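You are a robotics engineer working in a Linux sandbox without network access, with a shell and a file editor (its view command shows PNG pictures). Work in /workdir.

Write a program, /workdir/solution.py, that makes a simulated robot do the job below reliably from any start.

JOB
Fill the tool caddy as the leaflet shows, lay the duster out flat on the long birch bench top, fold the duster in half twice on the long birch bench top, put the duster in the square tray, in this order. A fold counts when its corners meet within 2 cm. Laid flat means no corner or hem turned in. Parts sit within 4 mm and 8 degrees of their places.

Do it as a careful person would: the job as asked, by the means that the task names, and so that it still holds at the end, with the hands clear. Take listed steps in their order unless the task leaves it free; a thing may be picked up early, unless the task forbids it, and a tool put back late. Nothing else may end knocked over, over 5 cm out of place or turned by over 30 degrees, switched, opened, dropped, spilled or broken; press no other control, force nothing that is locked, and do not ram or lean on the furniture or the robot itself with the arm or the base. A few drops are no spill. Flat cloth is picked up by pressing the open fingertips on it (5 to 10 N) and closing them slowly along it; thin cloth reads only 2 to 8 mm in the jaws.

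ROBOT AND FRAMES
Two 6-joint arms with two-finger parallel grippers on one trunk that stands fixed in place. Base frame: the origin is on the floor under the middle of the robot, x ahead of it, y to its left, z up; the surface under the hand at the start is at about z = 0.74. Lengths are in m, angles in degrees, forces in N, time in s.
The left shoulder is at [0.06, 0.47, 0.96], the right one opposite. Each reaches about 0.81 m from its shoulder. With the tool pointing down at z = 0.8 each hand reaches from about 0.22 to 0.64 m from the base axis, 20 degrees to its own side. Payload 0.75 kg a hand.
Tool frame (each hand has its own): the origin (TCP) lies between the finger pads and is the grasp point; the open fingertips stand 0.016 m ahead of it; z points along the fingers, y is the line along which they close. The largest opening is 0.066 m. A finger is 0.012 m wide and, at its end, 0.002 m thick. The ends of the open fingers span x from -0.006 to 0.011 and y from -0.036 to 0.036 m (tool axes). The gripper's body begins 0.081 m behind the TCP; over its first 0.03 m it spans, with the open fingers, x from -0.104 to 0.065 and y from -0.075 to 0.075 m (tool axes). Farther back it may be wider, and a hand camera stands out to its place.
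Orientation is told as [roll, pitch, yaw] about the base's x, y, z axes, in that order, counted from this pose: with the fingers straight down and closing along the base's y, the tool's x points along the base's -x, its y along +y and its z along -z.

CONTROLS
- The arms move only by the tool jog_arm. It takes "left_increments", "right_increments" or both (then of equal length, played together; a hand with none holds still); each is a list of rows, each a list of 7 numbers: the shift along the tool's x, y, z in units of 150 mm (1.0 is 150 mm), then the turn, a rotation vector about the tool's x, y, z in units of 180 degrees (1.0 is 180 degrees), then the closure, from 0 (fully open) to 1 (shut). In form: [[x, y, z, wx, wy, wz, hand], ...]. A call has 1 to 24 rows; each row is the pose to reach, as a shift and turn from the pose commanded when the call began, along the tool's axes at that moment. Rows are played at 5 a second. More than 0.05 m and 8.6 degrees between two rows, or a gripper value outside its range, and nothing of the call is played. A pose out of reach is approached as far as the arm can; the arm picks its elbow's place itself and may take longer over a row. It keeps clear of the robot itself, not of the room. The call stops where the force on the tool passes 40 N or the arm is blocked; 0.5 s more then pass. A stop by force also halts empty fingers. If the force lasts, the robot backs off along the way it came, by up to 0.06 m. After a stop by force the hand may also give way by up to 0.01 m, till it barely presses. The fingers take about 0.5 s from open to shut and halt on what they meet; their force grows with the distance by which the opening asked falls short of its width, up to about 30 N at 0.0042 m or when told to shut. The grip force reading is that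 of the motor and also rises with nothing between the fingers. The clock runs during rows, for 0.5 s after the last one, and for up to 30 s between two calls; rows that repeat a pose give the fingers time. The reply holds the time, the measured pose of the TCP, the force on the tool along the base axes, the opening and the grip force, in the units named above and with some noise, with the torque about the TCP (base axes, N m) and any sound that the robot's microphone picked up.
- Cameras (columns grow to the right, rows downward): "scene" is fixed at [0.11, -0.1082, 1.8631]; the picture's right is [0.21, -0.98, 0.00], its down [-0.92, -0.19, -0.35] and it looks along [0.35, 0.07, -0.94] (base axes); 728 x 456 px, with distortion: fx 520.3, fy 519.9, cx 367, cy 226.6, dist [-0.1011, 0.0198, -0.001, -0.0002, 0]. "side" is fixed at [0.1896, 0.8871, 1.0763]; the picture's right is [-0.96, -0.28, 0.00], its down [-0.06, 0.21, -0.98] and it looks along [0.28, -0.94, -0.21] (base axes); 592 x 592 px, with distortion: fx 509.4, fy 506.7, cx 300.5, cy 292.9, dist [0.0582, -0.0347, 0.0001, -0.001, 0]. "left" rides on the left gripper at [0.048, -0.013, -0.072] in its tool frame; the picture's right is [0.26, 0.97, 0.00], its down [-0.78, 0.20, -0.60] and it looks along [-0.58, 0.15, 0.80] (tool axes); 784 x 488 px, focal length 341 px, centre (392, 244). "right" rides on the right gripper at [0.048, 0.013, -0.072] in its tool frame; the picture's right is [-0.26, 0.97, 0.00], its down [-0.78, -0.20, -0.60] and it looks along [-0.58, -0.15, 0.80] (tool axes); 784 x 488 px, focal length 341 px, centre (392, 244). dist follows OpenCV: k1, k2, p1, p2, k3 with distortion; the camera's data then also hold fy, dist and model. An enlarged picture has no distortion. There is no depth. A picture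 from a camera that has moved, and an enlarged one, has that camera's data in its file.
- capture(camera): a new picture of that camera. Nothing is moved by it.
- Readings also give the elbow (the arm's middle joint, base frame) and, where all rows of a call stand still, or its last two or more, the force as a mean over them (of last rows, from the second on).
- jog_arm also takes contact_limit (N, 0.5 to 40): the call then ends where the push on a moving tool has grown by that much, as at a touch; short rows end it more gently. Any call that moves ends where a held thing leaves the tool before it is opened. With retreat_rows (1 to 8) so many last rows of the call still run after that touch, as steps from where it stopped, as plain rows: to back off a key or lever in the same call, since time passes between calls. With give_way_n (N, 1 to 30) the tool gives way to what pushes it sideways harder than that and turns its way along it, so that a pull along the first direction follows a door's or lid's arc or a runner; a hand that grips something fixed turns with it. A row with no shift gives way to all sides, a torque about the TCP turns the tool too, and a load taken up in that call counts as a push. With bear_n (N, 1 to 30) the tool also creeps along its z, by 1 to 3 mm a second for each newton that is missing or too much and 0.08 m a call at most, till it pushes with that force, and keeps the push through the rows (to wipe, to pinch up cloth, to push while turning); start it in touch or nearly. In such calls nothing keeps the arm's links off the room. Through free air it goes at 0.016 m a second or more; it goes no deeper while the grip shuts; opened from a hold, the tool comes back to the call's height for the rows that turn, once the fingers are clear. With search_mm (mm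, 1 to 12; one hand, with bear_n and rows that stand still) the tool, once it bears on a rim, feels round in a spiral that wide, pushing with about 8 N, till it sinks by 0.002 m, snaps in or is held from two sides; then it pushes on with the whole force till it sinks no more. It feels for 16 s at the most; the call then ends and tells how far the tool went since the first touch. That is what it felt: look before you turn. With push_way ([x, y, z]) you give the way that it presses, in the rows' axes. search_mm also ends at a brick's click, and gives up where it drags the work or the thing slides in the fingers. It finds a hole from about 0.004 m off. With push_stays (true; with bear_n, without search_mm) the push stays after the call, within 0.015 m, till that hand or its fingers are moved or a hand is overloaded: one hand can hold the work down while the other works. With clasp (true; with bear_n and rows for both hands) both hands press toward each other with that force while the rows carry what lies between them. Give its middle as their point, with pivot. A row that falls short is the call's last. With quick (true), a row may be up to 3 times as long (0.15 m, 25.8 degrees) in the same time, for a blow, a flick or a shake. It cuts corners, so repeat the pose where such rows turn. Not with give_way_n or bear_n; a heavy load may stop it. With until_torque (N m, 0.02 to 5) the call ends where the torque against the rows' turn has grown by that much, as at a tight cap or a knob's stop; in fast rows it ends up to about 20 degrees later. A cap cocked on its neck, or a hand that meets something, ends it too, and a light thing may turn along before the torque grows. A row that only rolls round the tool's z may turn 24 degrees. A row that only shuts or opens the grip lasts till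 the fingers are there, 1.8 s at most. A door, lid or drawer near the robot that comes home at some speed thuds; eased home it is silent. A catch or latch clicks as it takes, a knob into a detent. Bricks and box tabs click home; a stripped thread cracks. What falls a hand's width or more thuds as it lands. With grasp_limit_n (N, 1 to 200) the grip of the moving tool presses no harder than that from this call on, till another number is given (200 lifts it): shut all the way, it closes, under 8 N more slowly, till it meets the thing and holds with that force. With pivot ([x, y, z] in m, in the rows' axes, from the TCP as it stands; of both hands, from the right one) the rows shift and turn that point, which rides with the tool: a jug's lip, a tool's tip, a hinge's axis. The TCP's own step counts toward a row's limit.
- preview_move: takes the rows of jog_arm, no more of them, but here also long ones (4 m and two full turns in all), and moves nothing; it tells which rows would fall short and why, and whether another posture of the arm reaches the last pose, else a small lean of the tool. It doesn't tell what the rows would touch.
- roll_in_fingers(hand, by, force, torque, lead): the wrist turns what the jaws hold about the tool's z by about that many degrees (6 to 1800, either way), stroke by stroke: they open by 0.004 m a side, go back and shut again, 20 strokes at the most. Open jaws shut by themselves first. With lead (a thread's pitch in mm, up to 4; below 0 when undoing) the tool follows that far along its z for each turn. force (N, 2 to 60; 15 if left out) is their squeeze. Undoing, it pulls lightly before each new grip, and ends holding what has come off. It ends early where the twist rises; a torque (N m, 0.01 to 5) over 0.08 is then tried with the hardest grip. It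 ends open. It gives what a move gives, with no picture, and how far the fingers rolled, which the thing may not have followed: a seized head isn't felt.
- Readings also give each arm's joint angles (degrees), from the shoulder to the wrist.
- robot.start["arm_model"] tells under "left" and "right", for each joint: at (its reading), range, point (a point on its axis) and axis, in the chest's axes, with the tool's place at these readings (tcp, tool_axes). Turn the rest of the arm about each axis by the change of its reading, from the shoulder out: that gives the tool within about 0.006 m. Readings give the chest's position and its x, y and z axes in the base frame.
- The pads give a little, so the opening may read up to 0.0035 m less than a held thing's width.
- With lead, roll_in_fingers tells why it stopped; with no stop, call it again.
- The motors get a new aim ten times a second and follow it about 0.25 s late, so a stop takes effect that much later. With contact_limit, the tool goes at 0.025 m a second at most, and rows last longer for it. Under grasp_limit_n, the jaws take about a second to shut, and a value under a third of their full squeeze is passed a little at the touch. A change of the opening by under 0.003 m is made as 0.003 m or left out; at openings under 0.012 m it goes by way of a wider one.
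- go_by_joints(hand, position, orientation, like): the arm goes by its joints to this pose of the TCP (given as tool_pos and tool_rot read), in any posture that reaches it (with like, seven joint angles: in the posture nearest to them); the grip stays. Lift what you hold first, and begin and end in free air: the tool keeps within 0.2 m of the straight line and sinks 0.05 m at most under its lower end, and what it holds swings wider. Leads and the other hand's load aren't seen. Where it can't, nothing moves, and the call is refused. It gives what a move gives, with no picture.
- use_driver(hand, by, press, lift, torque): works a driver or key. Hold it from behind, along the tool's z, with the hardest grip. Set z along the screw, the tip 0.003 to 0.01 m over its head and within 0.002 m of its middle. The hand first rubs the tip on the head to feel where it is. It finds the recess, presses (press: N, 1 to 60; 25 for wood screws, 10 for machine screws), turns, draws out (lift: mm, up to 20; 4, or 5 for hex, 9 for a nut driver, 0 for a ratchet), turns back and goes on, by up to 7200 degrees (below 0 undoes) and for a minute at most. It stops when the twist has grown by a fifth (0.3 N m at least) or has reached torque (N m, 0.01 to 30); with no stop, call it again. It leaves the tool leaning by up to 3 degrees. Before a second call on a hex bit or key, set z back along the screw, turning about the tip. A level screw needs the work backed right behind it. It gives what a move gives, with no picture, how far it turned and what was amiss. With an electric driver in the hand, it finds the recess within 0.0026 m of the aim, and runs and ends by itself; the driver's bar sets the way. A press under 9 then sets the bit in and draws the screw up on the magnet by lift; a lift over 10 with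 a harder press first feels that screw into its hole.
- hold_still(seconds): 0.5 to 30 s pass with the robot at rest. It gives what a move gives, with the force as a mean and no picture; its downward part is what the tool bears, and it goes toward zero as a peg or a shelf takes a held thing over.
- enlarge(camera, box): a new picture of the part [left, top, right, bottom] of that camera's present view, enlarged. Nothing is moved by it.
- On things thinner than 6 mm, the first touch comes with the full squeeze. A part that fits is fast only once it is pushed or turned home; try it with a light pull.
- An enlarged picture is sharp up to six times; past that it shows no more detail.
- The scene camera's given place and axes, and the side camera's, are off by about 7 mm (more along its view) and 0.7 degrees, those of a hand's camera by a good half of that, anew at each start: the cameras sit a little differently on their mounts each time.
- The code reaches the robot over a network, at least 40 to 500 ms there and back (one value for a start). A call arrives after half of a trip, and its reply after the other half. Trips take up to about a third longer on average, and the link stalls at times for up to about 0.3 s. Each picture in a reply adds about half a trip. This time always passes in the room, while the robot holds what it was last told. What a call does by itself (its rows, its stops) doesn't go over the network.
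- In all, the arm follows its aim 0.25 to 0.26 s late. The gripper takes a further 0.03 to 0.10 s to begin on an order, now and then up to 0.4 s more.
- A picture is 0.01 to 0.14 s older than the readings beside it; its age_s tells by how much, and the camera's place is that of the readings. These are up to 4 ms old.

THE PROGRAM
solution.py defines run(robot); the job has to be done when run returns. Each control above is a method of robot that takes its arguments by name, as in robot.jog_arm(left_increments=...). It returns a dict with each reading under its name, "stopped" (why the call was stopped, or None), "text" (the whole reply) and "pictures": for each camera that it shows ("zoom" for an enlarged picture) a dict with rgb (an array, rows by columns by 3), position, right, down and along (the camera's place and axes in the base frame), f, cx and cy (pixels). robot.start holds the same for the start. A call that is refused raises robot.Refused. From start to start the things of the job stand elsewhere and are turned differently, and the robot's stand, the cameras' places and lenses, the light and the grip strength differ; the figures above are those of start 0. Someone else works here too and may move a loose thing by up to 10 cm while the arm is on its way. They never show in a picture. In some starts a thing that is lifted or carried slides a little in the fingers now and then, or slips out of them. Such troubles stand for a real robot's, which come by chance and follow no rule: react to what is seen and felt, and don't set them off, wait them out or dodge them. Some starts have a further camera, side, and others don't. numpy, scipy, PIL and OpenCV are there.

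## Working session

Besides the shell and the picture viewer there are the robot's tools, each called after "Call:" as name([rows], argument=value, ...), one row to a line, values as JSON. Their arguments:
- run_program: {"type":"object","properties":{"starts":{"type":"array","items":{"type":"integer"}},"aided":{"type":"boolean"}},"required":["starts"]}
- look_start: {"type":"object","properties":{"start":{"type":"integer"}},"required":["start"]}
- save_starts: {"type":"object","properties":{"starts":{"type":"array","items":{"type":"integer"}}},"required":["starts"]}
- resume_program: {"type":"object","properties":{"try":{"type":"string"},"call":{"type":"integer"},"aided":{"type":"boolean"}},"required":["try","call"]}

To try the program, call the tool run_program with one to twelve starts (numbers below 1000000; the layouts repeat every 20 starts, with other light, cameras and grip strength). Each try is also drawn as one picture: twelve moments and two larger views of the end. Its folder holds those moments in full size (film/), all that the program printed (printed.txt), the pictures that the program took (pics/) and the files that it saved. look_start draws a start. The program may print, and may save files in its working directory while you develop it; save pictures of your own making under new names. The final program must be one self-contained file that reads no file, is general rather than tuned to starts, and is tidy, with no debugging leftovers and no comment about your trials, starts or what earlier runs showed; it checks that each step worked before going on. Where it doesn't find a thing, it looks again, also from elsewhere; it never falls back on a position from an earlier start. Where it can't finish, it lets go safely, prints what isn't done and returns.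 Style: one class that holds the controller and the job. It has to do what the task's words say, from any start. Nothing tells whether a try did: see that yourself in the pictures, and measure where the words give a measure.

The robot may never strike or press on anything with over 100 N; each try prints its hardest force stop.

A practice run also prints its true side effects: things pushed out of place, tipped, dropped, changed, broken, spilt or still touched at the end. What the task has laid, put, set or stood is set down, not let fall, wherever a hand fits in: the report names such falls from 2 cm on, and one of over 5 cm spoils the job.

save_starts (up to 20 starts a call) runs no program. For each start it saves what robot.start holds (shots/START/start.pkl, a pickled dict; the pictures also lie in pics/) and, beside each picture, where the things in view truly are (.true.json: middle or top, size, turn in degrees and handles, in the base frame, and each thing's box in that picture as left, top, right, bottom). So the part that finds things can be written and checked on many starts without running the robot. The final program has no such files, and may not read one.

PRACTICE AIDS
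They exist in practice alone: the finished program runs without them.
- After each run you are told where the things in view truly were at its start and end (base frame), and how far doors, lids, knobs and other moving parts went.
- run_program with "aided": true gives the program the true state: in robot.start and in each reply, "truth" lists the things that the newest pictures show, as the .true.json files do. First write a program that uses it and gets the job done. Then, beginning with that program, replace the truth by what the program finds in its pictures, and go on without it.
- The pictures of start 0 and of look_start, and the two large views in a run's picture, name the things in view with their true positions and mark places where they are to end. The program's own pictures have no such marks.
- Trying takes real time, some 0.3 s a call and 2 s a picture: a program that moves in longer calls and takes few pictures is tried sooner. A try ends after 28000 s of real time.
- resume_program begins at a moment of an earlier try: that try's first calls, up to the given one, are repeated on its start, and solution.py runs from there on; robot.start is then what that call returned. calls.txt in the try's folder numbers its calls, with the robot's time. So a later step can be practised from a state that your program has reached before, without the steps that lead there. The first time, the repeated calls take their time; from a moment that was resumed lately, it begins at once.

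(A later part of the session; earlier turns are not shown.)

```bash
cd /workdir; cat parts/50_cloth_moves.py
```

```text
    # ---- Seeing and handling cloth ----

    def choose_ground(self):
        """Fix the near left corner of the square between board and tray on which the duster is laid."""
        board = carry(self.board, CORNERS * BOARD / 2)
        spare = board[:, 1].min() - carry(self.tray, CORNERS * TRAY / 2)[:, 1].max() - DUSTER
        self.origin = np.array([max(board[:, 0].min() - 0.01, STAND[0] + 0.09),
                                board[:, 1].min() - np.clip(spare / 2, 0.01, 0.025), BENCH])

    def spot(self, ahead, across, height=0.0):
        """A point over the duster's square, counted from its near left corner."""
        return self.origin + (ahead, -across, height)

    def find_cloth(self, middle, reach, cell):
        """A view of the whole duster, a grid on the bench, its shades, and which of it is duster."""
        for _ in range(5):
            low, high = middle[:2] - reach, middle[:2] + reach
            view = self.look_down(low, high)
            grid = ground(low, high, BENCH + 0.003, cell)
            colours = np.nan_to_num(sample(view.shades, project(view, grid)))
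            blue = colours[..., 1]
            yellow = np.median(blue[(blue < -0.1) & (blue > -0.5)]) - blue
            labels, _ = ndimage.label(ndimage.binary_opening(yellow > 0.17, iterations=2))
            sizes = np.bincount(labels[(labels > 0) & (yellow > 0.45)], minlength=1)
            mask = ndimage.binary_fill_holes(labels == sizes.argmax())
            if sizes.max() * cell ** 2 < 0.002:
                middle, reach = self.spot(0.25, 0.15), (0.4, 0.7)
            elif mask.sum() > mask[3:-3, 3:-3].sum() or np.max(reach) > 0.5:
                middle, reach = grid[mask].mean(0), 0.33
            else:
                return view, grid, colours, mask
        raise RuntimeError("the duster was not found")

    def see_cloth(self, middle=None, reach=0.3):
        """The duster's outline as seen from above, with its tips and its corners from the near left on."""
        self.park(*set(HANDS) - set(self.pleats))
        cell = 0.001
        view, grid, colours, mask = self.find_cloth(self.spot(0.19, 0.19) if middle is None else middle, reach, cell)
        contour = max(cv2.findContours(np.uint8(mask), cv2.RETR_EXTERNAL, cv2.CHAIN_APPROX_NONE)[0],
                      key=len)[:, 0, ::-1]
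        core = ndimage.binary_erosion(mask, iterations=4)
        cloth = Record(view=view, outline=grid[tuple(contour.T)], inside=grid[core], light=colours[core, 2],
                       middle=grid[mask].mean(0), share=mask.sum() * (cell / DUSTER) ** 2,
                       yaw=((cv2.minAreaRect(np.float32(contour))[2] + 45) % 90 - 45) * DEGREE)
        cover = cv2.filter2D(np.float32(mask), -1, annulus(0, 0.025, cell))[tuple(contour.T)]
        cover = ndimage.gaussian_filter1d(cover, 2, mode="wrap")
        peaks = (cover == ndimage.minimum_filter1d(cover, 41, mode="wrap")) & (cover < 0.45)
        cloth.tips = [self.describe_tip(cloth, index) for index in np.flatnonzero(peaks)]
        self.find_corners(cloth)
        return cloth

    def describe_tip(self, cloth, index):
        """A point of the outline, the way into the cloth, and how much it looks like a bare corner."""
        point = cloth.outline[index]
        ways = [[unit(np.subtract(*cloth.outline.take(index + way * np.array(arc), 0, mode="wrap")))
                 for way in (-1, 1)] for arc in ((22, 4), (75, 25))]
        angle, broad = (np.degrees(np.arccos(np.clip(before @ after, -1, 1))) for before, after in ways)
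        near = np.argsort(length(cloth.inside - point))[:400]
        square = max(np.exp(-((angle - 91) / 14) ** 2), 0.7 * np.exp(-((broad - 91) / 14) ** 2))
        return Record(point=point, index=index, angle=angle,
                      inward=unit(unit(cloth.inside[near].mean(0) - point) + sum(ways[0])),
                      trust=square * min(1.0, 0.04 / cloth.light[near].std()))

    def find_corners(self, cloth):
        """Where the duster's sides would meet, and how far its outline falls short of these corners."""
        axes = turn(cloth.yaw * UP)
        corners, ends = [], []
        for signs in CORNERS:
            points = cloth.outline @ axes * signs
            near = length(points - points[points.sum(1).argmax()]) < 0.05
            corners.append(at_height(axes @ (points[near].max(0) * signs), BENCH))
            ends.append(at_height(cloth.outline[points.sum(1) > points.sum(1).max() - 0.002].mean(0), BENCH))
        cloth.corners, cloth.ends = np.array(corners), np.array(ends)
        cloth.gaps = length((cloth.outline - cloth.corners[:, None])[..., :2]).min(1)
        cloth.sides = length(np.roll(cloth.corners, -1, 0) - cloth.corners)

    def fingertip(self, hand):
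        return carry(self.pose(hand), FINGERTIP * UP)

    def outward(self, hand, point):
        return heading(point - self.links[hand].shoulder)

    def plan_pinch(self, hand, grip, along, other=None, either_way=False):
        """A pinch of a pleat with about the heading `along`, clear of all else; None if there is no room."""
        outward, point = self.outward(hand, grip.point), at_height(grip.point, BENCH)
        options = [(abs(lean) + 0.03 * swerve ** 2 + 12 * (1 - np.cos(along + (swerve + flip) * DEGREE - outward))
                    + (0 if either_way else flip / 4), along + (swerve + flip) * DEGREE, lean * DEGREE, swerve * DEGREE)
                   for swerve, flip, lean in product(range(-grip.leeway, grip.leeway + 1, 15), (0, 180),
                                                     range(-35, 36, 7))]
        points = self.gripper(grip.width)
        for _, yaw, lean, swerve in sorted(options):
            axes = pointing(yaw, lean)
            axes = turn(np.cross(UP, axes[:, 1]) * (axes[:, 1] @ grip.dip)) @ axes
            pose = frame(point - FINGERTIP * axes[:, 2], axes)
            if self.slack(hand, pose, shifted(pose, 0.05 * UP)) > 0.03:
                outside = carry(pose, points)
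                if self.clearance(outside) > 0.002 and (
                        other is None or length(outside[:, None] - other.outside).min() > 0.04):
                    return Record(hand=hand, point=point, pose=pose, outside=outside, width=grip.width,
                                  trust=grip.trust, along=along, yaw=outward + wrapped(yaw - outward),
                                  sweep=at_height(axes[:, 1], 0) * (axes[:, 1] @ grip.still) * grip.width / 2,
                                  swerve=swerve, tilt=np.zeros(3))
        return None

    def plan_pair(self, left, right):
        """Pinches for both hands with their pleats in line; None if there is no room."""
        along = heading(right.point - left.point)
        first = self.plan_pinch("left", left, along)
        second = first and self.plan_pinch("right", right, along, first)
        return second and (first, second)

    def tip_grip(self, tip):
        """A deep grip just inside a tip."""
        depth = min(0.0125 / np.sin(tip.angle * DEGREE / 2 + 0.01), 0.024) + 0.005 * min(self.misses, 2)
        return Grip(tip.point + depth * tip.inward, 0.036, 75, tip.trust)

    def hem_grip(self, cloth, corner, toward, trust=0.0, inset=0.016):
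        """A shallow grip of the hem that runs from a corner toward a point."""
        along = unit(at_height(toward - corner, 0))
        inward = unit(np.cross(UP, along) * (np.cross(UP, along) @ (cloth.middle - corner)))
        point = cloth.outline[length(cloth.outline - corner - inset * along + 0.006 * inward).argmin()]
        return Grip(point + (0.004 + 0.004 * min(self.misses, 2)) * inward, 0.028, 30, trust, -2 * DEGREE * inward)

    def pressing(self, hand, pose, force):
        """The joint angles to command so that the fingertips press straight down at a pose."""
        joints = self.inverse(hand, pose)
        sinks = np.array([carry(pose, FINGERTIP * UP)[2] - carry(self.forward(hand, joints + 0.001 * step),
                                                                 FINGERTIP * UP)[2] for step in np.eye(6)])
        return joints + JOINT_GIVE * force * sinks / 0.001

    def pinch(self, *plans, again=True):
        """Take the cloth with one or both hands, if need be `again`; tells whether all took it."""
        self.park(*set(HANDS) - {plan.hand for plan in plans})
        self.pleats, self.smoothed = {plan.hand: plan for plan in plans}, []
        for plan in plans:
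            self.closure[plan.hand] = 1 - plan.width / FULL_OPENING
        self.move({plan.hand: self.route(plan.hand, shifted(plan.pose, 0.05 * UP), 0.87) for plan in plans})
        self.gather(plans)
        if empty := [plan for plan in plans if again and not self.has_cloth(plan.hand)]:
            self.move({plan.hand: shifted(plan.pose, 0.035 * UP) for plan in empty}, stride=0.015)
            self.set_opening([plan.hand for plan in empty], empty[0].width + 0.006)
            self.gather(empty)
        taken = all(map(self.has_cloth, self.pleats))
        self.misses = 0 if taken else self.misses + 1
        return taken

    def gather(self, plans, force=4):
        """Press the open fingertips on the cloth and close them along it."""
        self.move({plan.hand: shifted(plan.pose, 0.012 * UP) for plan in plans}, stride=0.015)
        lows, courses, closings = {}, {}, {}
        for plan in plans:
            hand = plan.hand
            self.trim(hand, FINGERTIP * UP, plan.point, 0.0015, 2)
            lows[hand] = shifted(self.pose(hand), UP * (BENCH - self.fingertip(hand)[2]))
            touch, press = self.inverse(hand, lows[hand]), self.pressing(hand, lows[hand], force)
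            lows[hand] = shifted(lows[hand], plan.sweep)
            swept = self.pressing(hand, lows[hand], force)
            courses[hand] = [*np.linspace(self.joints(hand), touch, 3)[1:], *np.linspace(touch, press, 4), press,
                             *np.linspace(press, swept, 9), swept, swept]
            closings[hand] = np.r_[[self.closure[hand]] * 8, np.linspace(self.closure[hand], self.shut, 9), self.shut]
        if self.play(courses, closings, grasp_limit_n=self.squeeze):
            self.play({hand: course[-3:] for hand, course in courses.items()})
        self.move({hand: shifted(low, 0.006 * UP) for hand, low in lows.items()}, stride=0.005)
        for plan in plans:
            self.pinched(plan)

    def smooth(self, pin, outward):
        """Pin the cloth with one fingertip while the other one strokes it outward; tells if there was room."""
        hands = sorted(HANDS, key=lambda hand: length(pin - self.links[hand].shoulder))
        plans = (self.plan_pinch(hand, Grip(pin + outward * width / 2, width, leeway, 0.0, -2.5 * DEGREE * outward),
                                 heading(outward) + np.pi / 2, either_way=True)
                 for leeway, width, hand in product((15, 45), (0.066, 0.054), hands))
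        plan = next(filter(None, plans), None)
        if plan:
            widths = np.linspace(0.004, plan.width, 10)
            outward = at_height(plan.pose[:3, 1], 0) * np.sign(plan.pose[:3, 1] @ outward)
            self.rub(plan.hand, [shifted(plan.pose, outward * (width - plan.width) / 2) for width in widths], widths)
        return plan is not None

    def slide(self, cloth, shift, swing=0.0):
        """Press both fingertips on the duster near its leading edge, and draw and turn it on the bench."""
        way = unit(shift)
        point = cloth.middle + way * (((cloth.outline - cloth.middle) @ way).max() - 0.045)
        hands = sorted(HANDS, key=lambda hand: length(point - self.links[hand].shoulder))
        plans = (self.plan_pinch(hand, Grip(point, 0.06, 30), heading(way), either_way=True) for hand in hands)
        plan = next(filter(None, plans), None)
        if plan:
            hand, lever = plan.hand, plan.pose[:3, 3] - at_height(cloth.middle, BENCH)
            poses = [frame(plan.pose[:3, 3] + part * shift + turn(part * swing * UP) @ lever - lever,
                           turn(part * swing * UP) @ plan.pose[:3, :3])
                     for part in np.linspace(0, 1, 4 + int(length(shift) / 0.008))]
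            self.rub(hand, poses, [plan.width] * len(poses))

    def rub(self, hand, poses, widths):
        """Press the fingertips lightly on the cloth, take them through poses and openings, and lift them."""
        self.park(*set(HANDS) - {hand})
        self.closure[hand] = 1 - widths[0] / FULL_OPENING
        self.move({hand: self.route(hand, shifted(poses[0], 0.05 * UP), 0.85) + [shifted(poses[0], 0.015 * UP)]})
        rows = [self.pressing(hand, pose, 2) for pose in poses]
        self.play({hand: [*np.linspace(self.joints(hand), rows[0], 6)[1:], *rows, rows[-1]]},
                  {hand: 1 - np.r_[[widths[0]] * 5, widths, widths[-1]] / FULL_OPENING})
        self.move({hand: self.eased(hand, shifted(self.pose(hand), 0.05 * UP))}, stride=0.015)

    def has_cloth(self, hand):
        return 0.0005 < self.opening(hand) < 0.016

    def holding_pose(self, hand, point):
        """The tool pose with the fingertips at a point and the pleat about as wanted."""
        outward, pleat = self.outward(hand, point), self.pleats[hand]
        axes = turn(pleat.tilt) @ pointing(np.clip(pleat.yaw, outward - 2.3, outward + 2.3))
        return self.eased(hand, frame(point - FINGERTIP * axes[:, 2], axes), FINGERTIP, 0.06)

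    def lead_cloth(self, paths, stride=0.025):
        """Take fingertips through points; tells whether the hands still have the cloth."""
        paths = {hand: list(path) for hand, path in paths.items()}
        for _ in range(3):
            if not all(map(self.has_cloth, paths)):
                return False
            if not self.move({hand: [self.holding_pose(hand, point) for point in path]
                              for hand, path in paths.items()}, stride):
                break
            hand, path = next(iter(paths.items()))
            here = self.fingertip(hand)
            legs = [length(here - a) + length(here - b) - length(a - b) for a, b in zip(path, path[1:])]
            done = 1 + int(np.argmin(legs)) if legs and min(legs) < 0.01 else 0
            paths = {hand: path[done:] for hand, path in paths.items()}
        return all(map(self.has_cloth, paths))

    def let_go(self):
        """Open the hands that are at the cloth and lift them; what still hangs is laid down first."""
        if not self.pleats:
            return
        holding = [hand for hand in self.pleats if self.has_cloth(hand)]
        if len(holding) == 1 and self.fingertip(holding[0])[2] > BENCH + 0.045:
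            self.park(*set(self.pleats) - set(holding))
            height = self.fingertip(holding[0])[2] - BENCH
            self.lead_cloth({holding[0]: [self.spot(0.2, 0.14, max(height, 0.15)), self.spot(0.04, 0.06, 0.012)]})
            self.pleats = {holding[0]: self.pleats[holding[0]]}
        if not self.misses:
            self.released = [Record(point=at_height(self.fingertip(hand), BENCH), trust=self.pleats[hand].trust)
                             for hand in holding]
        self.set_opening(self.pleats, 0.024, 3)
        self.move({hand: [self.eased(hand, shifted(self.pose(hand), height * UP)) for height in (0.012, 0.07)]
                   for hand in self.pleats})
        self.pleats = {}

    def drag_out(self, plan):
        """Let the duster hang from one tip and lay it out behind that tip."""
        if self.pinch(plan) and self.lead_cloth({"right": [self.fingertip("right") + 0.15 * UP]}):
            plan.yaw = wrapped(plan.yaw - plan.along - 50 * DEGREE) + 15 * DEGREE
            self.lead_cloth({"right": [self.spot(*point) for point in (
                (0.24, 0.28, 0.44), (0.42, 0.35, 0.44), (0.42, 0.33, 0.39),
                (0.3, 0.235, 0.3), (0.07, 0.075, 0.06), (0.02, 0.04, 0.012))]}, 0.031)
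        self.let_go()

    def lead_pair(self, path, span, skew=0.0):
        """Take the hands through points (ahead, height), the right one `skew` farther along the cloth."""
        onward = [unit(np.array([max(0.0, 0.14 - height), 0, -height])) for _, height in path]
        return self.lead_cloth({hand: [self.spot(ahead, (DUSTER + SIDE[hand] * span) / 2, height)
                                       + SIDE[hand] * skew / 2 * way for (ahead, height), way in zip(path, onward)]
                                for hand in HANDS})

    def hoist(self, left, right):
        """Lift the pinched duster clear of the bench and draw it taut; tells how far apart the hands are."""
        apart = self.fingertip("right") - self.fingertip("left")
        span = min(length(apart) - 0.01, 0.265)
        middle = (self.fingertip("right") + self.fingertip("left")) / 2
        swing = wrapped(-np.pi / 2 - heading(apart))
        steps = 1 + int(abs(swing) / 0.5)
        for step in range(steps + 1):
            centre = middle + step / steps * (self.spot(0.12, DUSTER / 2) - middle)
            centre[2] = BENCH + 0.14 + 0.2 * step / steps
            half = span / 2 * turn(swing * step / steps * UP) @ unit(at_height(apart, 0))
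            for plan in (left, right):
                plan.yaw += swing / steps * (step > 0)
            self.lead_cloth({hand: [centre + SIDE[hand] * half] for hand in HANDS}, 0.031)
        for span in np.linspace(min(span + 0.012, 0.265), 0.266, 2 + int((0.255 - span) / 0.014)):
            self.lead_pair([(0.12, 0.34)], span)
            apart = length(self.fingertip("left") - self.fingertip("right"))
            if span - apart > 0.007:
                return apart
        return span

    def hem_lengths(self, cloth):
        """How much of the duster lies beyond the left and the right grip, going by its far corners."""
        return np.array([DUSTER - length((corner - self.fingertip(hand)) @ turn(cloth.yaw * UP)[:, :1])
                         for hand, corner in zip(HANDS, cloth.corners[:1:-1])])

    def spread(self, left, right):
        """Hold the duster taut by two points and lay it down, square, by drawing it toward the robot."""
        if self.pinch(left, right):
            span = self.hoist(left, right)
            shoulder = self.links["left"].shoulder - self.origin
            far = min(0.36, self.board[0, 3] + 0.235 - self.origin[0],
                      shoulder[0] + np.sqrt(REACH ** 2 - (shoulder[1] + (DUSTER - span) / 2) ** 2))
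            path, skew, end = [], 0.0, 0.02
            for _ in range(2):
                path += [(far - 0.06, 0.345), (far, 0.31), (far - 0.05, 0.255), (0.22, 0.195), (0.07, 0.05),
                         (0.04, 0.01)]
                if not self.lead_pair(path, span, skew):
                    break
                cloth = self.see_cloth()
                hems = self.hem_lengths(cloth)
                self.say('hems', hems * 1000, round(cloth.yaw / DEGREE), round(span, 3))
                if cloth.sides[2] < 0.26 or cloth.sides[2] > 0.31 or hems.max() > 0.075:
                    break
                end = np.clip(hems.mean(), 0.02, 0.04)
                if path[0][1] < 0.3 or abs(hems[1] - hems[0]) < 0.012:
                    break
                path, skew = [(0.1, 0.2)], hems[1] - hems[0]
            self.lead_pair([(end, 0.01)], span, skew)
        self.let_go()

    def draw_near(self, span, goal, skew=0.0):
        """Lift the held hem until the far one has slid to `goal` ahead; gives the duster as it is seen then."""
        height = np.clip((0.26 - goal) / 0.7, 0.03, 0.14)
        for _ in range(4):
            if not self.lead_pair([(-0.01, height)], span, skew):
                return None
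            cloth = self.see_cloth()
            right, left = cloth.corners[2:, 0] - self.origin[0] - goal
            if left < 0.008 and right < 0.015:
                break
            height = min(height + 0.6 * (left + right), 0.19)
            skew = np.clip(skew + left - right, -0.04, 0.04)
        return cloth

    def take_near_hem(self, plans, again=True):
        """Pinch the near corners and hold them square; tells how far apart they are, or None."""
        if not self.pinch(*plans, again=again):
            return None
        apart = plans[1].point - plans[0].point
        for plan in plans:
            plan.yaw += wrapped(-np.pi / 2 - heading(apart))
        return min(length(apart), 0.268)
```

```bash
cd /workdir; cat parts/60_flatten.py parts/70_fold.py; cat dev/exp.py
```

```text
    # ---- Laying the duster flat ----

    def crookedness(self, cloth, left, right):
        """How far the nearer part of the outline strays from the line between two tips."""
        across = np.cross(UP, unit(right.point - left.point))
        offsets = np.roll((cloth.outline - left.point) @ across, -left.index)
        arcs = np.split(offsets, [(right.index - left.index) % len(offsets)])
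        return min(np.abs(arc).max() for arc in arcs)

    def recall_tips(self, cloth):
        """A tip that was just held is as likely a corner as before; the one that trailed last is one."""
        for tip in cloth.tips:
            away = min((length(tip.point - grip.point) for grip in self.released), default=1.0)
            tip.fresh = away > 0.06
        for grip in self.released:
            near = [tip for tip in cloth.tips if length(tip.point - grip.point) < 0.06]
            if near:
                tip = min(near, key=lambda tip: tip.angle)
                tip.trust = max(grip.trust * (1.0 if tip.angle < 105 else 0.5), tip.trust * (cloth.share > 0.8))
        if self.released and cloth.tips:
            first, last = self.released[0].point, self.released[-1].point
            along = unit(last - first)
            tail = max(cloth.tips, key=lambda tip: length(tip.point - first - along * (along @ (tip.point - first))))
            tail.trust = max(tail.trust, 0.75 * np.exp(-(max(0.0, tail.angle - 100) / 20) ** 2))

    def edge_grips(self, cloth):
        """Pairs of tips with a straight piece of hem between them, each with its merit."""
        for left, right in permutations(cloth.tips, 2):
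            span = length(left.point - right.point)
            if 0.17 < span < 0.32 and (left.fresh or right.fresh):
                crooked = self.crookedness(cloth, left, right)
                merit = (0.4 + 1.1 * left.trust + 0.9 * right.trust + 8 * min(0.0, span - 0.27)
                         + 0.7 * (left.fresh and right.fresh and span > 0.255)
                         - min(max(0.0, crooked - 0.012) / 0.03, 1.0))
                yield Record(merit=merit, grips=[self.hem_grip(cloth, tip.point, other.point, tip.trust)
                                                 for tip, other in ((left, right), (right, left))])

    def kite_grips(self, cloth):
        """The head of a duster that was drawn out by a corner, and a point on its broader flank."""
        for head in cloth.tips:
            rays = cloth.outline - head.point
            tail = rays[length(rays).argmax()]
            if length(tail) > 0.335 and head.angle < 100 and len(self.released) == 1:
                flanks = np.flatnonzero(np.abs(length(rays) - 0.27) < 0.005)
                widths = rays[flanks] @ np.cross(UP, unit(tail))
                flank = self.describe_tip(cloth, flanks[np.abs(widths).argmax()])
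                head.trust, flank.trust = max(head.trust, min(0.9, (length(tail) - 0.33) / 0.07)), 0.0
                yield Record(merit=0.3 + 1.3 * head.trust + 12 * min(widths.max(), -widths.min(), 0.035),
                             grips=[self.tip_grip(head), self.tip_grip(flank)])

    def near_grips(self, cloth):
        trusts = [max((tip.trust for tip in cloth.tips if length(tip.point - corner) < 0.03), default=0.0)
                  for corner in cloth.corners]
        return [self.hem_grip(cloth, cloth.corners[own], cloth.corners[1 - own], trusts[own]) for own in (0, 1)]

    def within_reach(self, grips):
        """How far ahead the farther of two grips may lie for the hands to take them; None if nowhere."""
        for ahead in np.arange(0.26, 0.15, -0.02):
            bounds = self.spot(-0.05, DUSTER), self.spot(ahead, 0.01)
            if self.plan_pair(*(grip._replace(point=np.clip(grip.point, *bounds)) for grip in grips)):
                return ahead
        return None

    def fetch(self, plans, goal):
        """Bring the far hem within reach by the near one."""
        span = self.take_near_hem(plans)
        if span and self.draw_near(span, goal):
            self.lead_pair([(max(0.01, 0.22 - goal), 0.015)], span)
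        self.let_go()

    def open_further(self, cloth, daring):
        """Choose the most promising way to lay the duster out anew, and do it."""
        self.recall_tips(cloth)
        ways = [Record(merit=tip.trust + 2 * length(tip.point - cloth.middle) - tip.angle / 200 + 0.4 * tip.fresh
                       - 2 * max(0.0, cloth.share - 0.55), grips=[self.tip_grip(tip)], along=heading(tip.inward))
                for tip in cloth.tips]
        if cloth.share > 0.35:
            ways += [*self.kite_grips(cloth), *self.edge_grips(cloth)]
        near = cloth.share > 0.5 and self.plan_pair(*self.near_grips(cloth))
        if near:
            ways.append(Record(merit=2.5 * cloth.share - 1.2, grips=self.near_grips(cloth)))
        for way in ways:
            way.merit += daring * self.chance.normal()
            way.tried = False
        while ways:
            way = ways.pop(np.argmax([way.merit for way in ways]))
            if len(way.grips) == 1:
                if plan := self.plan_pinch("right", way.grips[0], way.along, either_way=True):
                    self.say('DRAG', round(way.merit, 1), round(plan.trust, 1))
                    return self.drag_out(plan)
            elif way.tried:
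                if goal := self.within_reach(way.grips):
                    self.say('FETCH', round(way.merit, 1), round(goal, 2))
                    return self.fetch(near, goal - 0.01)
            elif plans := self.plan_pair(*way.grips):
                self.say('SPREAD', round(way.merit, 1), *[round(plan.trust, 1) for plan in plans])
                return self.spread(*plans)
            elif near:
                ways.append(Record(merit=way.merit - 0.3, grips=way.grips, tried=True))

    def stroke_out(self, cloth):
        """Smooth the next corner or hem that may be turned in; tells whether there was one."""
        strokes = []
        for own, other in ((1, 2), (0, 3), (2, 1), (3, 0), (1, 0), (0, 1), (2, 3), (3, 2)):
            side = cloth.corners[own] - cloth.corners[other]
            if length(side) < 0.286:
                outward, inward = unit(side), unit(cloth.middle - cloth.corners[own])
                pin = cloth.corners[own] - 0.045 * outward + 0.018 * unit(inward - outward * (outward @ inward))
                strokes.append(((own, other), pin, outward))
        for own, (corner, gap) in enumerate(zip(cloth.corners, cloth.gaps)):
            if gap > 0.009:
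                outward = turn(cloth.yaw * UP) @ unit(CORNERS[own])
                strokes.append(((own, own), corner - min(2 * gap + 0.015, 0.06) * outward, outward))
        for name, pin, outward in strokes:
            if name not in self.smoothed:
                self.smoothed.append(name)
                if self.smooth(pin, outward):
                    self.say('SMOOTH', *name)
                    return True
        return False

    def is_flat(self, cloth, leeway=0.0):
        return (cloth.share > 0.93 - 3 * leeway and cloth.sides.min() > 0.28 - leeway
                and cloth.gaps.max() < 0.014 + leeway)

    def flatten(self):
        """Lay the duster out and smooth it until it is flat; gives it as it is seen then."""
        best, stale = 0.0, 0
        for lays in range(MOST_LAYS):
            cloth = self.see_cloth()
            self.mark(f'it{lays}')
            while (cloth.share > 0.75 and cloth.sides.min() > 0.22 and cloth.sides.max() < 0.31
                   and self.stroke_out(cloth)):
                cloth = self.see_cloth()
            if self.is_flat(cloth, 0.001 * max(0, lays - 8)):
                return cloth
            best, stale = max(best, cloth.share), (stale + 1) * (cloth.share < best + 0.02)
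            self.open_further(cloth, min(0.05 + 0.05 * stale, 0.4))
        raise RuntimeError("the duster did not come out flat")

    # ---- Folding the duster and putting it away ----

    def edge_grip(self, cloth, corner, toward, inset, lip, width, dip, still=0.5):
        """A grip of the edge from a corner toward a point, with the outer fingertip `lip` beyond it."""
        along = unit(at_height(toward - corner, 0))
        inward = unit(np.cross(UP, along) * (np.cross(UP, along) @ (cloth.middle - corner)))
        point = cloth.outline[length(cloth.outline - corner - inset * along + 0.006 * inward).argmin()]
        width += 0.003 * min(self.misses, 2)
        return Grip(point + (width / 2 - lip) * inward, width, 0, 0.0, -dip * DEGREE * inward, still * inward)

    def room(self, cloth):
        """How far the duster stays from the board on its left and from the tray on its right."""
        return [((np.abs(carry(np.linalg.inv(pose), cloth.outline)[:, :2]) - size[:2] / 2).max(1)).min()
                for pose, size in ((self.board, BOARD), (self.tray, TRAY))]

    def arrange(self, cloth, need):
        """Slide the duster square and clear of the board, with the room it needs before the tray."""
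        for _ in range(3):
            left, right = self.room(cloth)
            shift = (left - max(0.004, min((left + right) / 2, left + right - need - 0.005))) * np.array([0, 1, 0])
            shift[0] = max(0.0, self.origin[0] - cloth.corners[:2, 0].min())
            self.say('room', round(left * 1000), round(right * 1000), shift * 1000, round(cloth.yaw / DEGREE))
            if min(left, right - need) > 0 and shift[0] < 0.025 and abs(cloth.yaw) < 8 * DEGREE or length(shift) < 0.005:
                break
            self.slide(cloth, shift + 0.005 * unit(shift), -cloth.yaw)
            cloth = self.see_cloth()
        return cloth

    def fold_away(self, cloth, inset=0.036):
        """Take the near hem, draw the far half within reach, and lay the hem on the far one."""
        cloth = self.arrange(cloth, 0.003)
        grips = [self.edge_grip(cloth, *cloth.ends[pair], inset, 0.007, 0.028, 2) for pair in ([0, 1], [1, 0])]
        plans = next(filter(None, (self.plan_pair(*(grip._replace(leeway=leeway) for grip, leeway in zip(grips, pair)))
                                   for pair in ((0, 0), (15, 0), (0, 15), (15, 15), (30, 30)))), None)
        goal = self.within_reach([self.hem_grip(cloth, *cloth.corners[pair]) for pair in ([3, 2], [2, 3])])
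        sides = length(cloth.ends[:2] - cloth.ends[:1:-1])
        self.say('hem sides', sides * 1000, ((cloth.ends - self.origin)[:, :2] * [1000, -1000]).round().astype(int).tolist()); self.meet('flat')
        span = plans and self.take_near_hem(plans, again=False)
        laid = span and self.lead_cloth({plan.hand: [plan.point + (-0.008, 0, 0.012)] for plan in plans})
        if laid:
            far_right, far_left = self.see_cloth().ends[2:]
            onward = np.cross(UP, unit(far_right - far_left))
            hems = sides - [(end - self.fingertip(hand)) @ onward for hand, end in zip(HANDS, (far_left, far_right))]
            self.say('hems', hems * 1000)
            laid = cloth = self.draw_near(span, min(goal or 0.16, 0.19), np.diff(hems - sides)[0])
        if laid:
            far_right, far_left = cloth.ends[2:]
            along = unit(far_right - far_left)
            onward = np.cross(UP, along)
            for plan in plans:
                plan.yaw += heading(onward) - 2 * plan.swerve
            laid = self.lead_cloth({hand: [(far_left + far_right) / 2 + SIDE[hand] * span / 2 * along
                                           - (hem + short) * onward + height * UP
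                                           for short, height in ((0.14, 0.11), (0.095, 0.1), (0.04, 0.062),
                                                                 (0.002, 0.02), (-0.004, 0.009))]
                                    for hand, hem in zip(HANDS, hems)}, 0.015)
            self.tails('fold1')
        self.let_go()
        if laid:
            cloth = self.see_cloth(); self.meet('raw1'); self.detail(cloth, 'raw1')
            for own, other in ((3, 2), (2, 3)):
                inward = unit(cloth.corners[other] - cloth.corners[own])
                back = unit(cloth.corners[3 - own] - cloth.corners[own])
                self.smooth(cloth.corners[own] + 0.056 * back + inset * inward, -back); self.meet('s')
                self.smooth(cloth.corners[own] + 0.038 * back + 0.038 * inward, -unit(back + inward)); self.meet('s')

    def fold_across(self, cloth, inset=0.065):
        """Take the middle of the strip's right end and lay it on the left end."""
        cloth = self.arrange(cloth, 0.018)
        far_right, far_left = cloth.corners[2:]
        onward = unit(far_left - far_right)
        inward = np.cross(UP, onward)
        grip = self.edge_grip(cloth, far_right, cloth.corners[1], inset, 0.004, 0.04, 3.5)
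        plan = self.plan_pinch("right", grip, heading(onward) + np.pi / 2, either_way=True)
        laid = (plan and self.pinch(plan, again=False)
                and self.lead_cloth({"right": [plan.point - 0.008 * onward + 0.012 * UP]}))
        if laid:
            self.meet('pinched')
            cloth = self.see_cloth()
            hem = length(far_left - far_right) - (cloth.corners[3] - self.fingertip("right")) @ onward
            self.say('hem', round(hem * 1000))
            end = cloth.corners[3] + inset * inward - (hem - 0.004) * onward
            self.lead_cloth({"right": [end - short * onward + height * UP for short, height in (
                (0.19, 0.04), (0.15, 0.085), (0.11, 0.095))]}, 0.015)
            for short, height, tilt in ((0.07, 0.08, 20), (0.025, 0.05, 30), (0.0, 0.014, 30)):
                plan.tilt = tilt * DEGREE * np.cross(UP, onward)
                laid = self.lead_cloth({"right": [end - short * onward + height * UP]}, 0.015)
        self.let_go()
        if laid:
            cloth = self.see_cloth(); self.meet('raw2'); self.detail(cloth, 'raw2')
            self.smooth(cloth.corners[[0, 3]].mean(0) - 0.06 * onward, onward); self.meet('s')
            self.smooth(cloth.corners[3] - 0.04 * onward + 0.04 * inward, unit(onward - inward))

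    def put_away(self, cloth, lip=0.009, width=0.03, dip=7):
        """Take the folded duster by its last fold and draw it into the tray."""
        self.find_tray()
        onward = unit(cloth.corners[1:3].mean(0) - cloth.corners[[0, 3]].mean(0))
        grip = self.edge_grip(cloth, *cloth.corners[1:3], cloth.sides[1] / 2, lip, width, dip, 1)
        plan = self.plan_pinch("right", grip, heading(onward) + np.pi / 2, either_way=True)
        if plan and self.pinch(plan, again=False):
            self.meet('held')
            way = -self.tray[:3, 1]
            self.lead_cloth({"right": [self.fingertip("right") + 0.01 * onward + 0.055 * UP]}, 0.02)
            self.meet('lifted')
            plan.yaw += wrapped(heading(way) - heading(onward))
            self.lead_cloth({"right": [at_height(self.tray[:3, 3] + ahead * way, BENCH + height) for ahead, height in (
                (-0.15, 0.07), (-0.07, 0.07), (0.01, 0.055), (0.068, 0.016))]}, 0.02)
        self.let_go()
import sys,time,pickle,traceback
from job import *
import job
np.set_printoptions(precision=1,suppress=True,linewidth=200)
class Exp(Job):
    """experiment wrapper: logs calls, keeps truth"""
    shut=1; squeeze=25
    def __init__(s,robot,resume=None,closure=None):
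        s.n=0; s.t0=time.time(); s.log=[]; s.truth={}; s.views=[]; s.note(robot.start)
        if resume is None:
            super().__init__(robot); s.sidepic=robot.start['pictures'].get('side'); return
        s.robot=robot; s.state=robot.start; s.restore(resume); s.sightings=[]; s.views=[None]
        if not hasattr(s,'sidepic'): s.sidepic=pickle.load(open(f"/workdir/shots/{resume.split('start')[1].split('/')[0]}/start.pkl",'rb'))['pictures']['side']
        s.smoothed=[]; s.pleats={}; s.released=getattr(s,'released',[]); s.misses=0; s.choose_ground()
        if 'left_tool_pos' not in s.state: s.call('hold_still',seconds=.5)
        for h in HANDS:
            s.lead[h]=np.zeros(6); s.lead[h][1:3]=s.strain(h); s.closure[h]=1. if s.opening(h)<.012 else 1-s.opening(h)/FULL_OPENING
    def note(s,r):
        if r.get('truth'):
            s.all=r['truth']
            for t in r['truth']: s.truth[t['name']]=t
    def call(s,control,**kw):
        r=super().call(control,**kw); s.n+=1; s.note(r)
        s.log.append((control,kw,{k:v for k,v in r.items() if k not in('pictures','text')}))
        if r.get('stopped') and 'contact_limit' not in kw: s.say('STOP',r['stopped'])
        return r
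    def view(s,camera,picture):
        v=super().view(camera,picture)
        s.views.append((s.n,{k:x for k,x in vars(v).items() if k not in('rgb','shades','blurred')},getattr(s,'all',None),s.state.get(camera+'_gripper_width'))); return v
    def say(s,*a):
        with open('out.txt','a') as f: print(f"[{s.n} {s.state['clock']:.0f}s {time.time()-s.t0:.0f}r]",*a,file=f)
    def keep(s):
        return {k:v for k,v in vars(s).items() if k not in('robot','state','log','views','n','t0','truth','all','sightings')}
    def mark(s,name):
        pickle.dump((s.n,s.keep()),open(name+'.pkl','wb')); s.say('MARK',name)
    def restore(s,path):
        n,d=pickle.load(open(path,'rb')); vars(s).update(d); s.n=n
    def dump(s): pickle.dump((s.log,s.views,s.keep()),open('log.pkl','wb'))
    def go(s,f):
        try: f(s)
        except Exception as e: s.say(" < ".join(f"{f.name}:{f.lineno}" for f in traceback.extract_tb(e.__traceback__)[::-1][:7]),repr(e)); print('EXC',repr(e)[:150])
        s.dump()
    def prep(s,hands=HANDS):
        s.prepare()
        c=np.array(s.truth['tool caddy']['centre']); s.tc=frame(at_height(c,CADDY_TOP))
        s.fix=s.caddy@np.linalg.inv(s.tc); s.choose_ground()
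        s.say('cal',len(s.sightings),s.fix[:3,3]*1000,*[np.degrees(s.offsets[h]) for h in HANDS]); s.mark('cal')
    def check(s,tag,plan):
        ts=[t for t in s.all if any(k in t['name'] for k in('tube','dropper','punch'))]
        P=s.pose(plan.hand)@plan.held; mid=carry(P,s.shapes[plan.name].height/2*UP); t=min(ts,key=lambda t:length(np.array(t['centre'])-mid))
        hole=np.array(s.truth['tool caddy']['centre'])+turn(np.radians(s.truth['tool caddy']['yaw']+90)*UP)@[*HOLES[plan.name],0]; hole[2]=.759
        e=mid-plan.goal[:3,3]; tr=np.array(t['centre'])-hole
        s.say(tag,'foot',(P[:3,3]-plan.goal[:3,3])*1000,'est-true',(e-tr)*1000,'tilt',round(np.degrees(np.arccos(P[2,2])),1),t['tilt'],'yaw',t['yaw'],'F',s.state[plan.hand+'_wrist_force'])
    def survey(s):
        old=dict(s.parts); super().survey()
        T=parts_of(s.all,s.fix); s.say('survey',*[f"{n[:3]}:"+('LOST' if n not in s.parts else 'IN' if s.seated(n) else ('lie' if s.parts[n][2,2]<.7 else '')+(f"{length(carry(s.parts[n],.034*UP)-carry(T[n],.034*UP))*1000:.0f}" if n in T else '?')) for n in PARTS],s.truth['tool caddy']['centre'],s.truth['tool caddy']['yaw'])
    def pinched(s,p):
        d=length(s.corners()-p.point); s.say('pinch',p.hand,'corner',d.argmin(),round(d.min()*1000),'lean',f'{np.degrees(np.arccos(-p.pose[2,2])):.0f}/{np.degrees(wrapped(p.yaw-p.along)):.0f}','w',round(s.opening(p.hand)*1000,1))
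    def corners(s): return carry(s.fix,s.truth['duster']['own_corners'])
    def see_cloth(s,*a):
        c=super().see_cloth(*a); s.draw(c.view,'held' if s.pleats else 'see',c,a and a[0]); return c
    def snap(s,tag=''):
        m=s.spot(.135,.135); v=s.look_down(m[:2]-.22,m[:2]+.22); s.draw(v,tag)
    def draw(s,v,tag,c=None,mid=()):
        m=s.origin; lo,hi=m[:2]-(.04,.36),m[:2]+(.40,.03)
        if len(mid): lo,hi=mid[:2]-(.22,.195),mid[:2]+(.22,.195)
        g=ground(lo,hi,BENCH+.003,.001)[::-1,::-1]
        t=np.ascontiguousarray(np.nan_to_num(sample(v.rgb.astype(np.float32),project(v,g))).astype(np.uint8))
        px=lambda p:(int((g[0,0,1]-p[1])*1000),int((g[0,0,0]-p[0])*1000))
        if c:
            for q in c.tips: cv2.line(t,px(q.point),px(q.point+.016*q.inward),(0,0,255),1); cv2.putText(t,f'{q.angle:.0f}/{q.trust*10:.0f}',px(q.point-.012*q.inward),0,.45,(0,0,255),1)
        msg=[tag,c and round(c.share,2)]
        if 'duster' in s.truth:
            d=s.truth['duster']
            for i,p in enumerate(s.corners()): cv2.circle(t,px(p),2,(255,0,0),-1); cv2.putText(t,str(i),px(p-[.004,.004,0]),0,.5,(255,0,0),1)
            msg+=['open',d['lies_open'],'top',d['top_z'],((s.corners()-m)*[1000,-1000,1000]).round().astype(int).tolist()]
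        if c: msg+=['quad',((c.corners-m)[:,:2]*[1000,-1000]).round().astype(int).tolist(),'sides',(c.sides*1000).round().astype(int),'gaps',(c.gaps*1000).round().astype(int)]
        cv2.imwrite(f's{s.n:03d}_{tag}.png',t[:,:,::-1]); s.say(*msg)
    def hand(s,h,tag=''):
        v=s.look(h); c=project(v,s.fingertip(h)).astype(int); im=v.rgb[max(0,c[1]-110):c[1]+150,max(0,c[0]-130):c[0]+130]
        cv2.imwrite(f's{s.n:03d}_{h[0]}{tag}.png',im[:,:,::-1])
    def tails(s,tag=''):
        C=s.corners(); s.say(tag,*[f"{h[0]} tip {((s.fingertip(h)-s.origin)*[1000,-1000,1000]).round()} corner {((C[length(C-s.fingertip(h)).argmin()]-s.fingertip(h))*[1000,-1000,1000]).round()}" for h in s.pleats])
    def variant(s):
        n=int(open('/workdir/v/n').read()); open('/workdir/v/n','w').write(str(n+1)); s.say('VARIANT',n); return n
    def rep(s,h,tag=''): s.say(tag,h,s.fingertip(h)*1000,'F',s.state[h+'_wrist_force'],'w',s.opening(h),s.state[h+'_finger_force'],s.state['stopped'])
    def side(s,tag=''):
        p=s.sidepic
        if p is None or not getattr(s,'sides',False): return
        from u import proj
        c=s.caddy[:3,3]; uv=proj(p,np.array([[x,c[1]-y,z] for x in (c[0]-.27,c[0]+.12) for y in (.28,.4) for z in (.73,1.17)]))
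        box=np.clip(np.r_[uv.min(0),uv.max(0)],0,591).astype(int).tolist()
        r=s.robot.enlarge(camera='side',box=box); s.note(r); z=r['pictures']['zoom']['rgb']; s.n+=1; s.views.append(None)
        if 'duster' in s.truth: s.say('side',tag,((s.corners()-s.origin)*[1000,-1000,1000]).round().astype(int).tolist())
        k=440/max(z.shape); cv2.imwrite(f's{s.n:03d}_side_{tag}.png',cv2.resize(z,None,fx=k,fy=k,interpolation=cv2.INTER_AREA)[:,:,::-1])
COL=['black','blue','red','yellow']
def parts_of(ts,fix=np.eye(4)):
    out={}; tubes=[t for t in ts if t['name']=='parts tube']
    if len(tubes)<4: tubes=[]
    for n,t in list(zip([c+' tube' for c in COL],tubes))+[(n,t) for t in ts for n in('dropper','punch') if n in t['name']]:
        R=turn([0,0,np.radians(t['yaw'])])
        if t['tilt']>45: R=np.array([[0,1,0],[0,0,-1],[-1,0,0.]])
        out[n]=fix@frame(np.array(t['centre'])-R[:,2]*t['size'][2]/2,R)
    return out
def closeup(s,q,tag,size=.045):
    """scene close-up round a point, with true corners"""
    v=s.look_down(q[:2]-size-.01,q[:2]+size+.01); cell=size*2/225
    g=ground(q[:2]-size,q[:2]+size,BENCH+.003,cell)[::-1,::-1]
    t=np.ascontiguousarray(np.nan_to_num(sample(v.rgb.astype(np.float32),project(v,g))).astype(np.uint8))[:225,:225].copy()
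    for i,p in enumerate(s.corners()):
        px=(int((g[0,0,1]-p[1])/cell),int((g[0,0,0]-p[0])/cell)); cv2.circle(t,px,2,(255,0,0),-1); cv2.putText(t,f'{i} z{(p[2]-BENCH)*1000:.0f}',px,0,.45,(255,0,0),1)
    cv2.imwrite(f's{s.n:03d}_c{tag}.png',t[:,:,::-1]); s.say('closeup',tag,((s.corners()-s.origin)*[1000,-1000,1000]).round().astype(int).tolist(),s.truth['duster']['lies_open'])
Exp.closeup=closeup
def meet(s,tag=''):
    C=s.corners(); D=length(C[:,None]-C)*1000
    s.say('MEET',tag,*[f'{a}{b}:{D[a,b]:.0f}' for a in range(4) for b in range(a) if D[a,b]<120],'open',s.truth['duster']['lies_open'],((C-s.origin)*[1000,-1000,1000]).round().astype(int).tolist())
Exp.meet=meet
def auto(robot,*pats):
    """the Exp resumed from the mark whose clock matches"""
    import glob,re
    for pat in pats:
        for f in sorted(glob.glob(f'/workdir/runs/{pat}/out.txt')):
            for m in re.finditer(r'\[(\d+) (\d+)s \d+r\] MARK (\w+)',open(f).read()):
                if abs(int(m[2])-robot.start['clock'])<2.5: return Exp(robot,f.replace('out.txt',m[3]+'.pkl'))
    raise RuntimeError('no mark')
def peek(s,h,q,yaws,tag):
    """hand-camera close-ups of a point from several headings"""
    for yaw in yaws:
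        for lean in (0,-15,15,-30,30):
            A=pointing(np.radians(yaw),np.radians(lean)); P=frame(at_height(q,BENCH+.05)+.045*at_height(A[:,0],0),A)
            if s.slack(h,P)>0: break
        else: continue
        s.closure[h]=0.; s.move({h:s.route(h,P,.86)})
        v=s.look(h); c=project(v,at_height(q,BENCH+.005)); box=np.clip(np.r_[c-95,c+95],0,[783,487,783,487]).astype(int).tolist()
        z=s.view(h,s.call('enlarge',camera=h,box=box)['pictures']['zoom']); im=z.rgb.copy()
        for i,p in enumerate(s.corners()):
            px=tuple(project(z,p).astype(int).tolist())
            if max(map(abs,px))<2000: cv2.circle(im,px,4,(255,0,0),-1); cv2.putText(im,str(i),px,0,1,(255,0,0),2)
        cv2.imwrite(f's{s.n:03d}_peek{tag}{yaw}.png',im[:,:,::-1])
    s.meet(tag)
Exp.peek=peek

def detail(s,c,tag):
    half=np.ptp(c.outline,axis=0)[:2]/2+.02; v=s.look_down(c.middle[:2]-half,c.middle[:2]+half)
    pickle.dump((tag,{k:x for k,x in vars(v).items() if k not in('shades','blurred')},{k:x for k,x in vars(c).items() if k not in('view','inside','light')},s.corners()),open(f'd{s.n:03d}_{tag}.pkl','wb'))
Exp.detail=detail

def shifts(s,tag,C0,way):
    d=(s.corners()-C0)*1000; b=d[C0[:,2].argmin()]; o=np.argsort(C0[:,2]); s.say('SH',tag,b.round().astype(int),'rel on',((d-b)@way)[o].round().astype(int),'x',((d-b)@np.cross(UP,way))[o].round().astype(int),'w',round(s.opening('right')*1000,1),s.state['right_finger_force'])
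Exp.shifts=shifts
```

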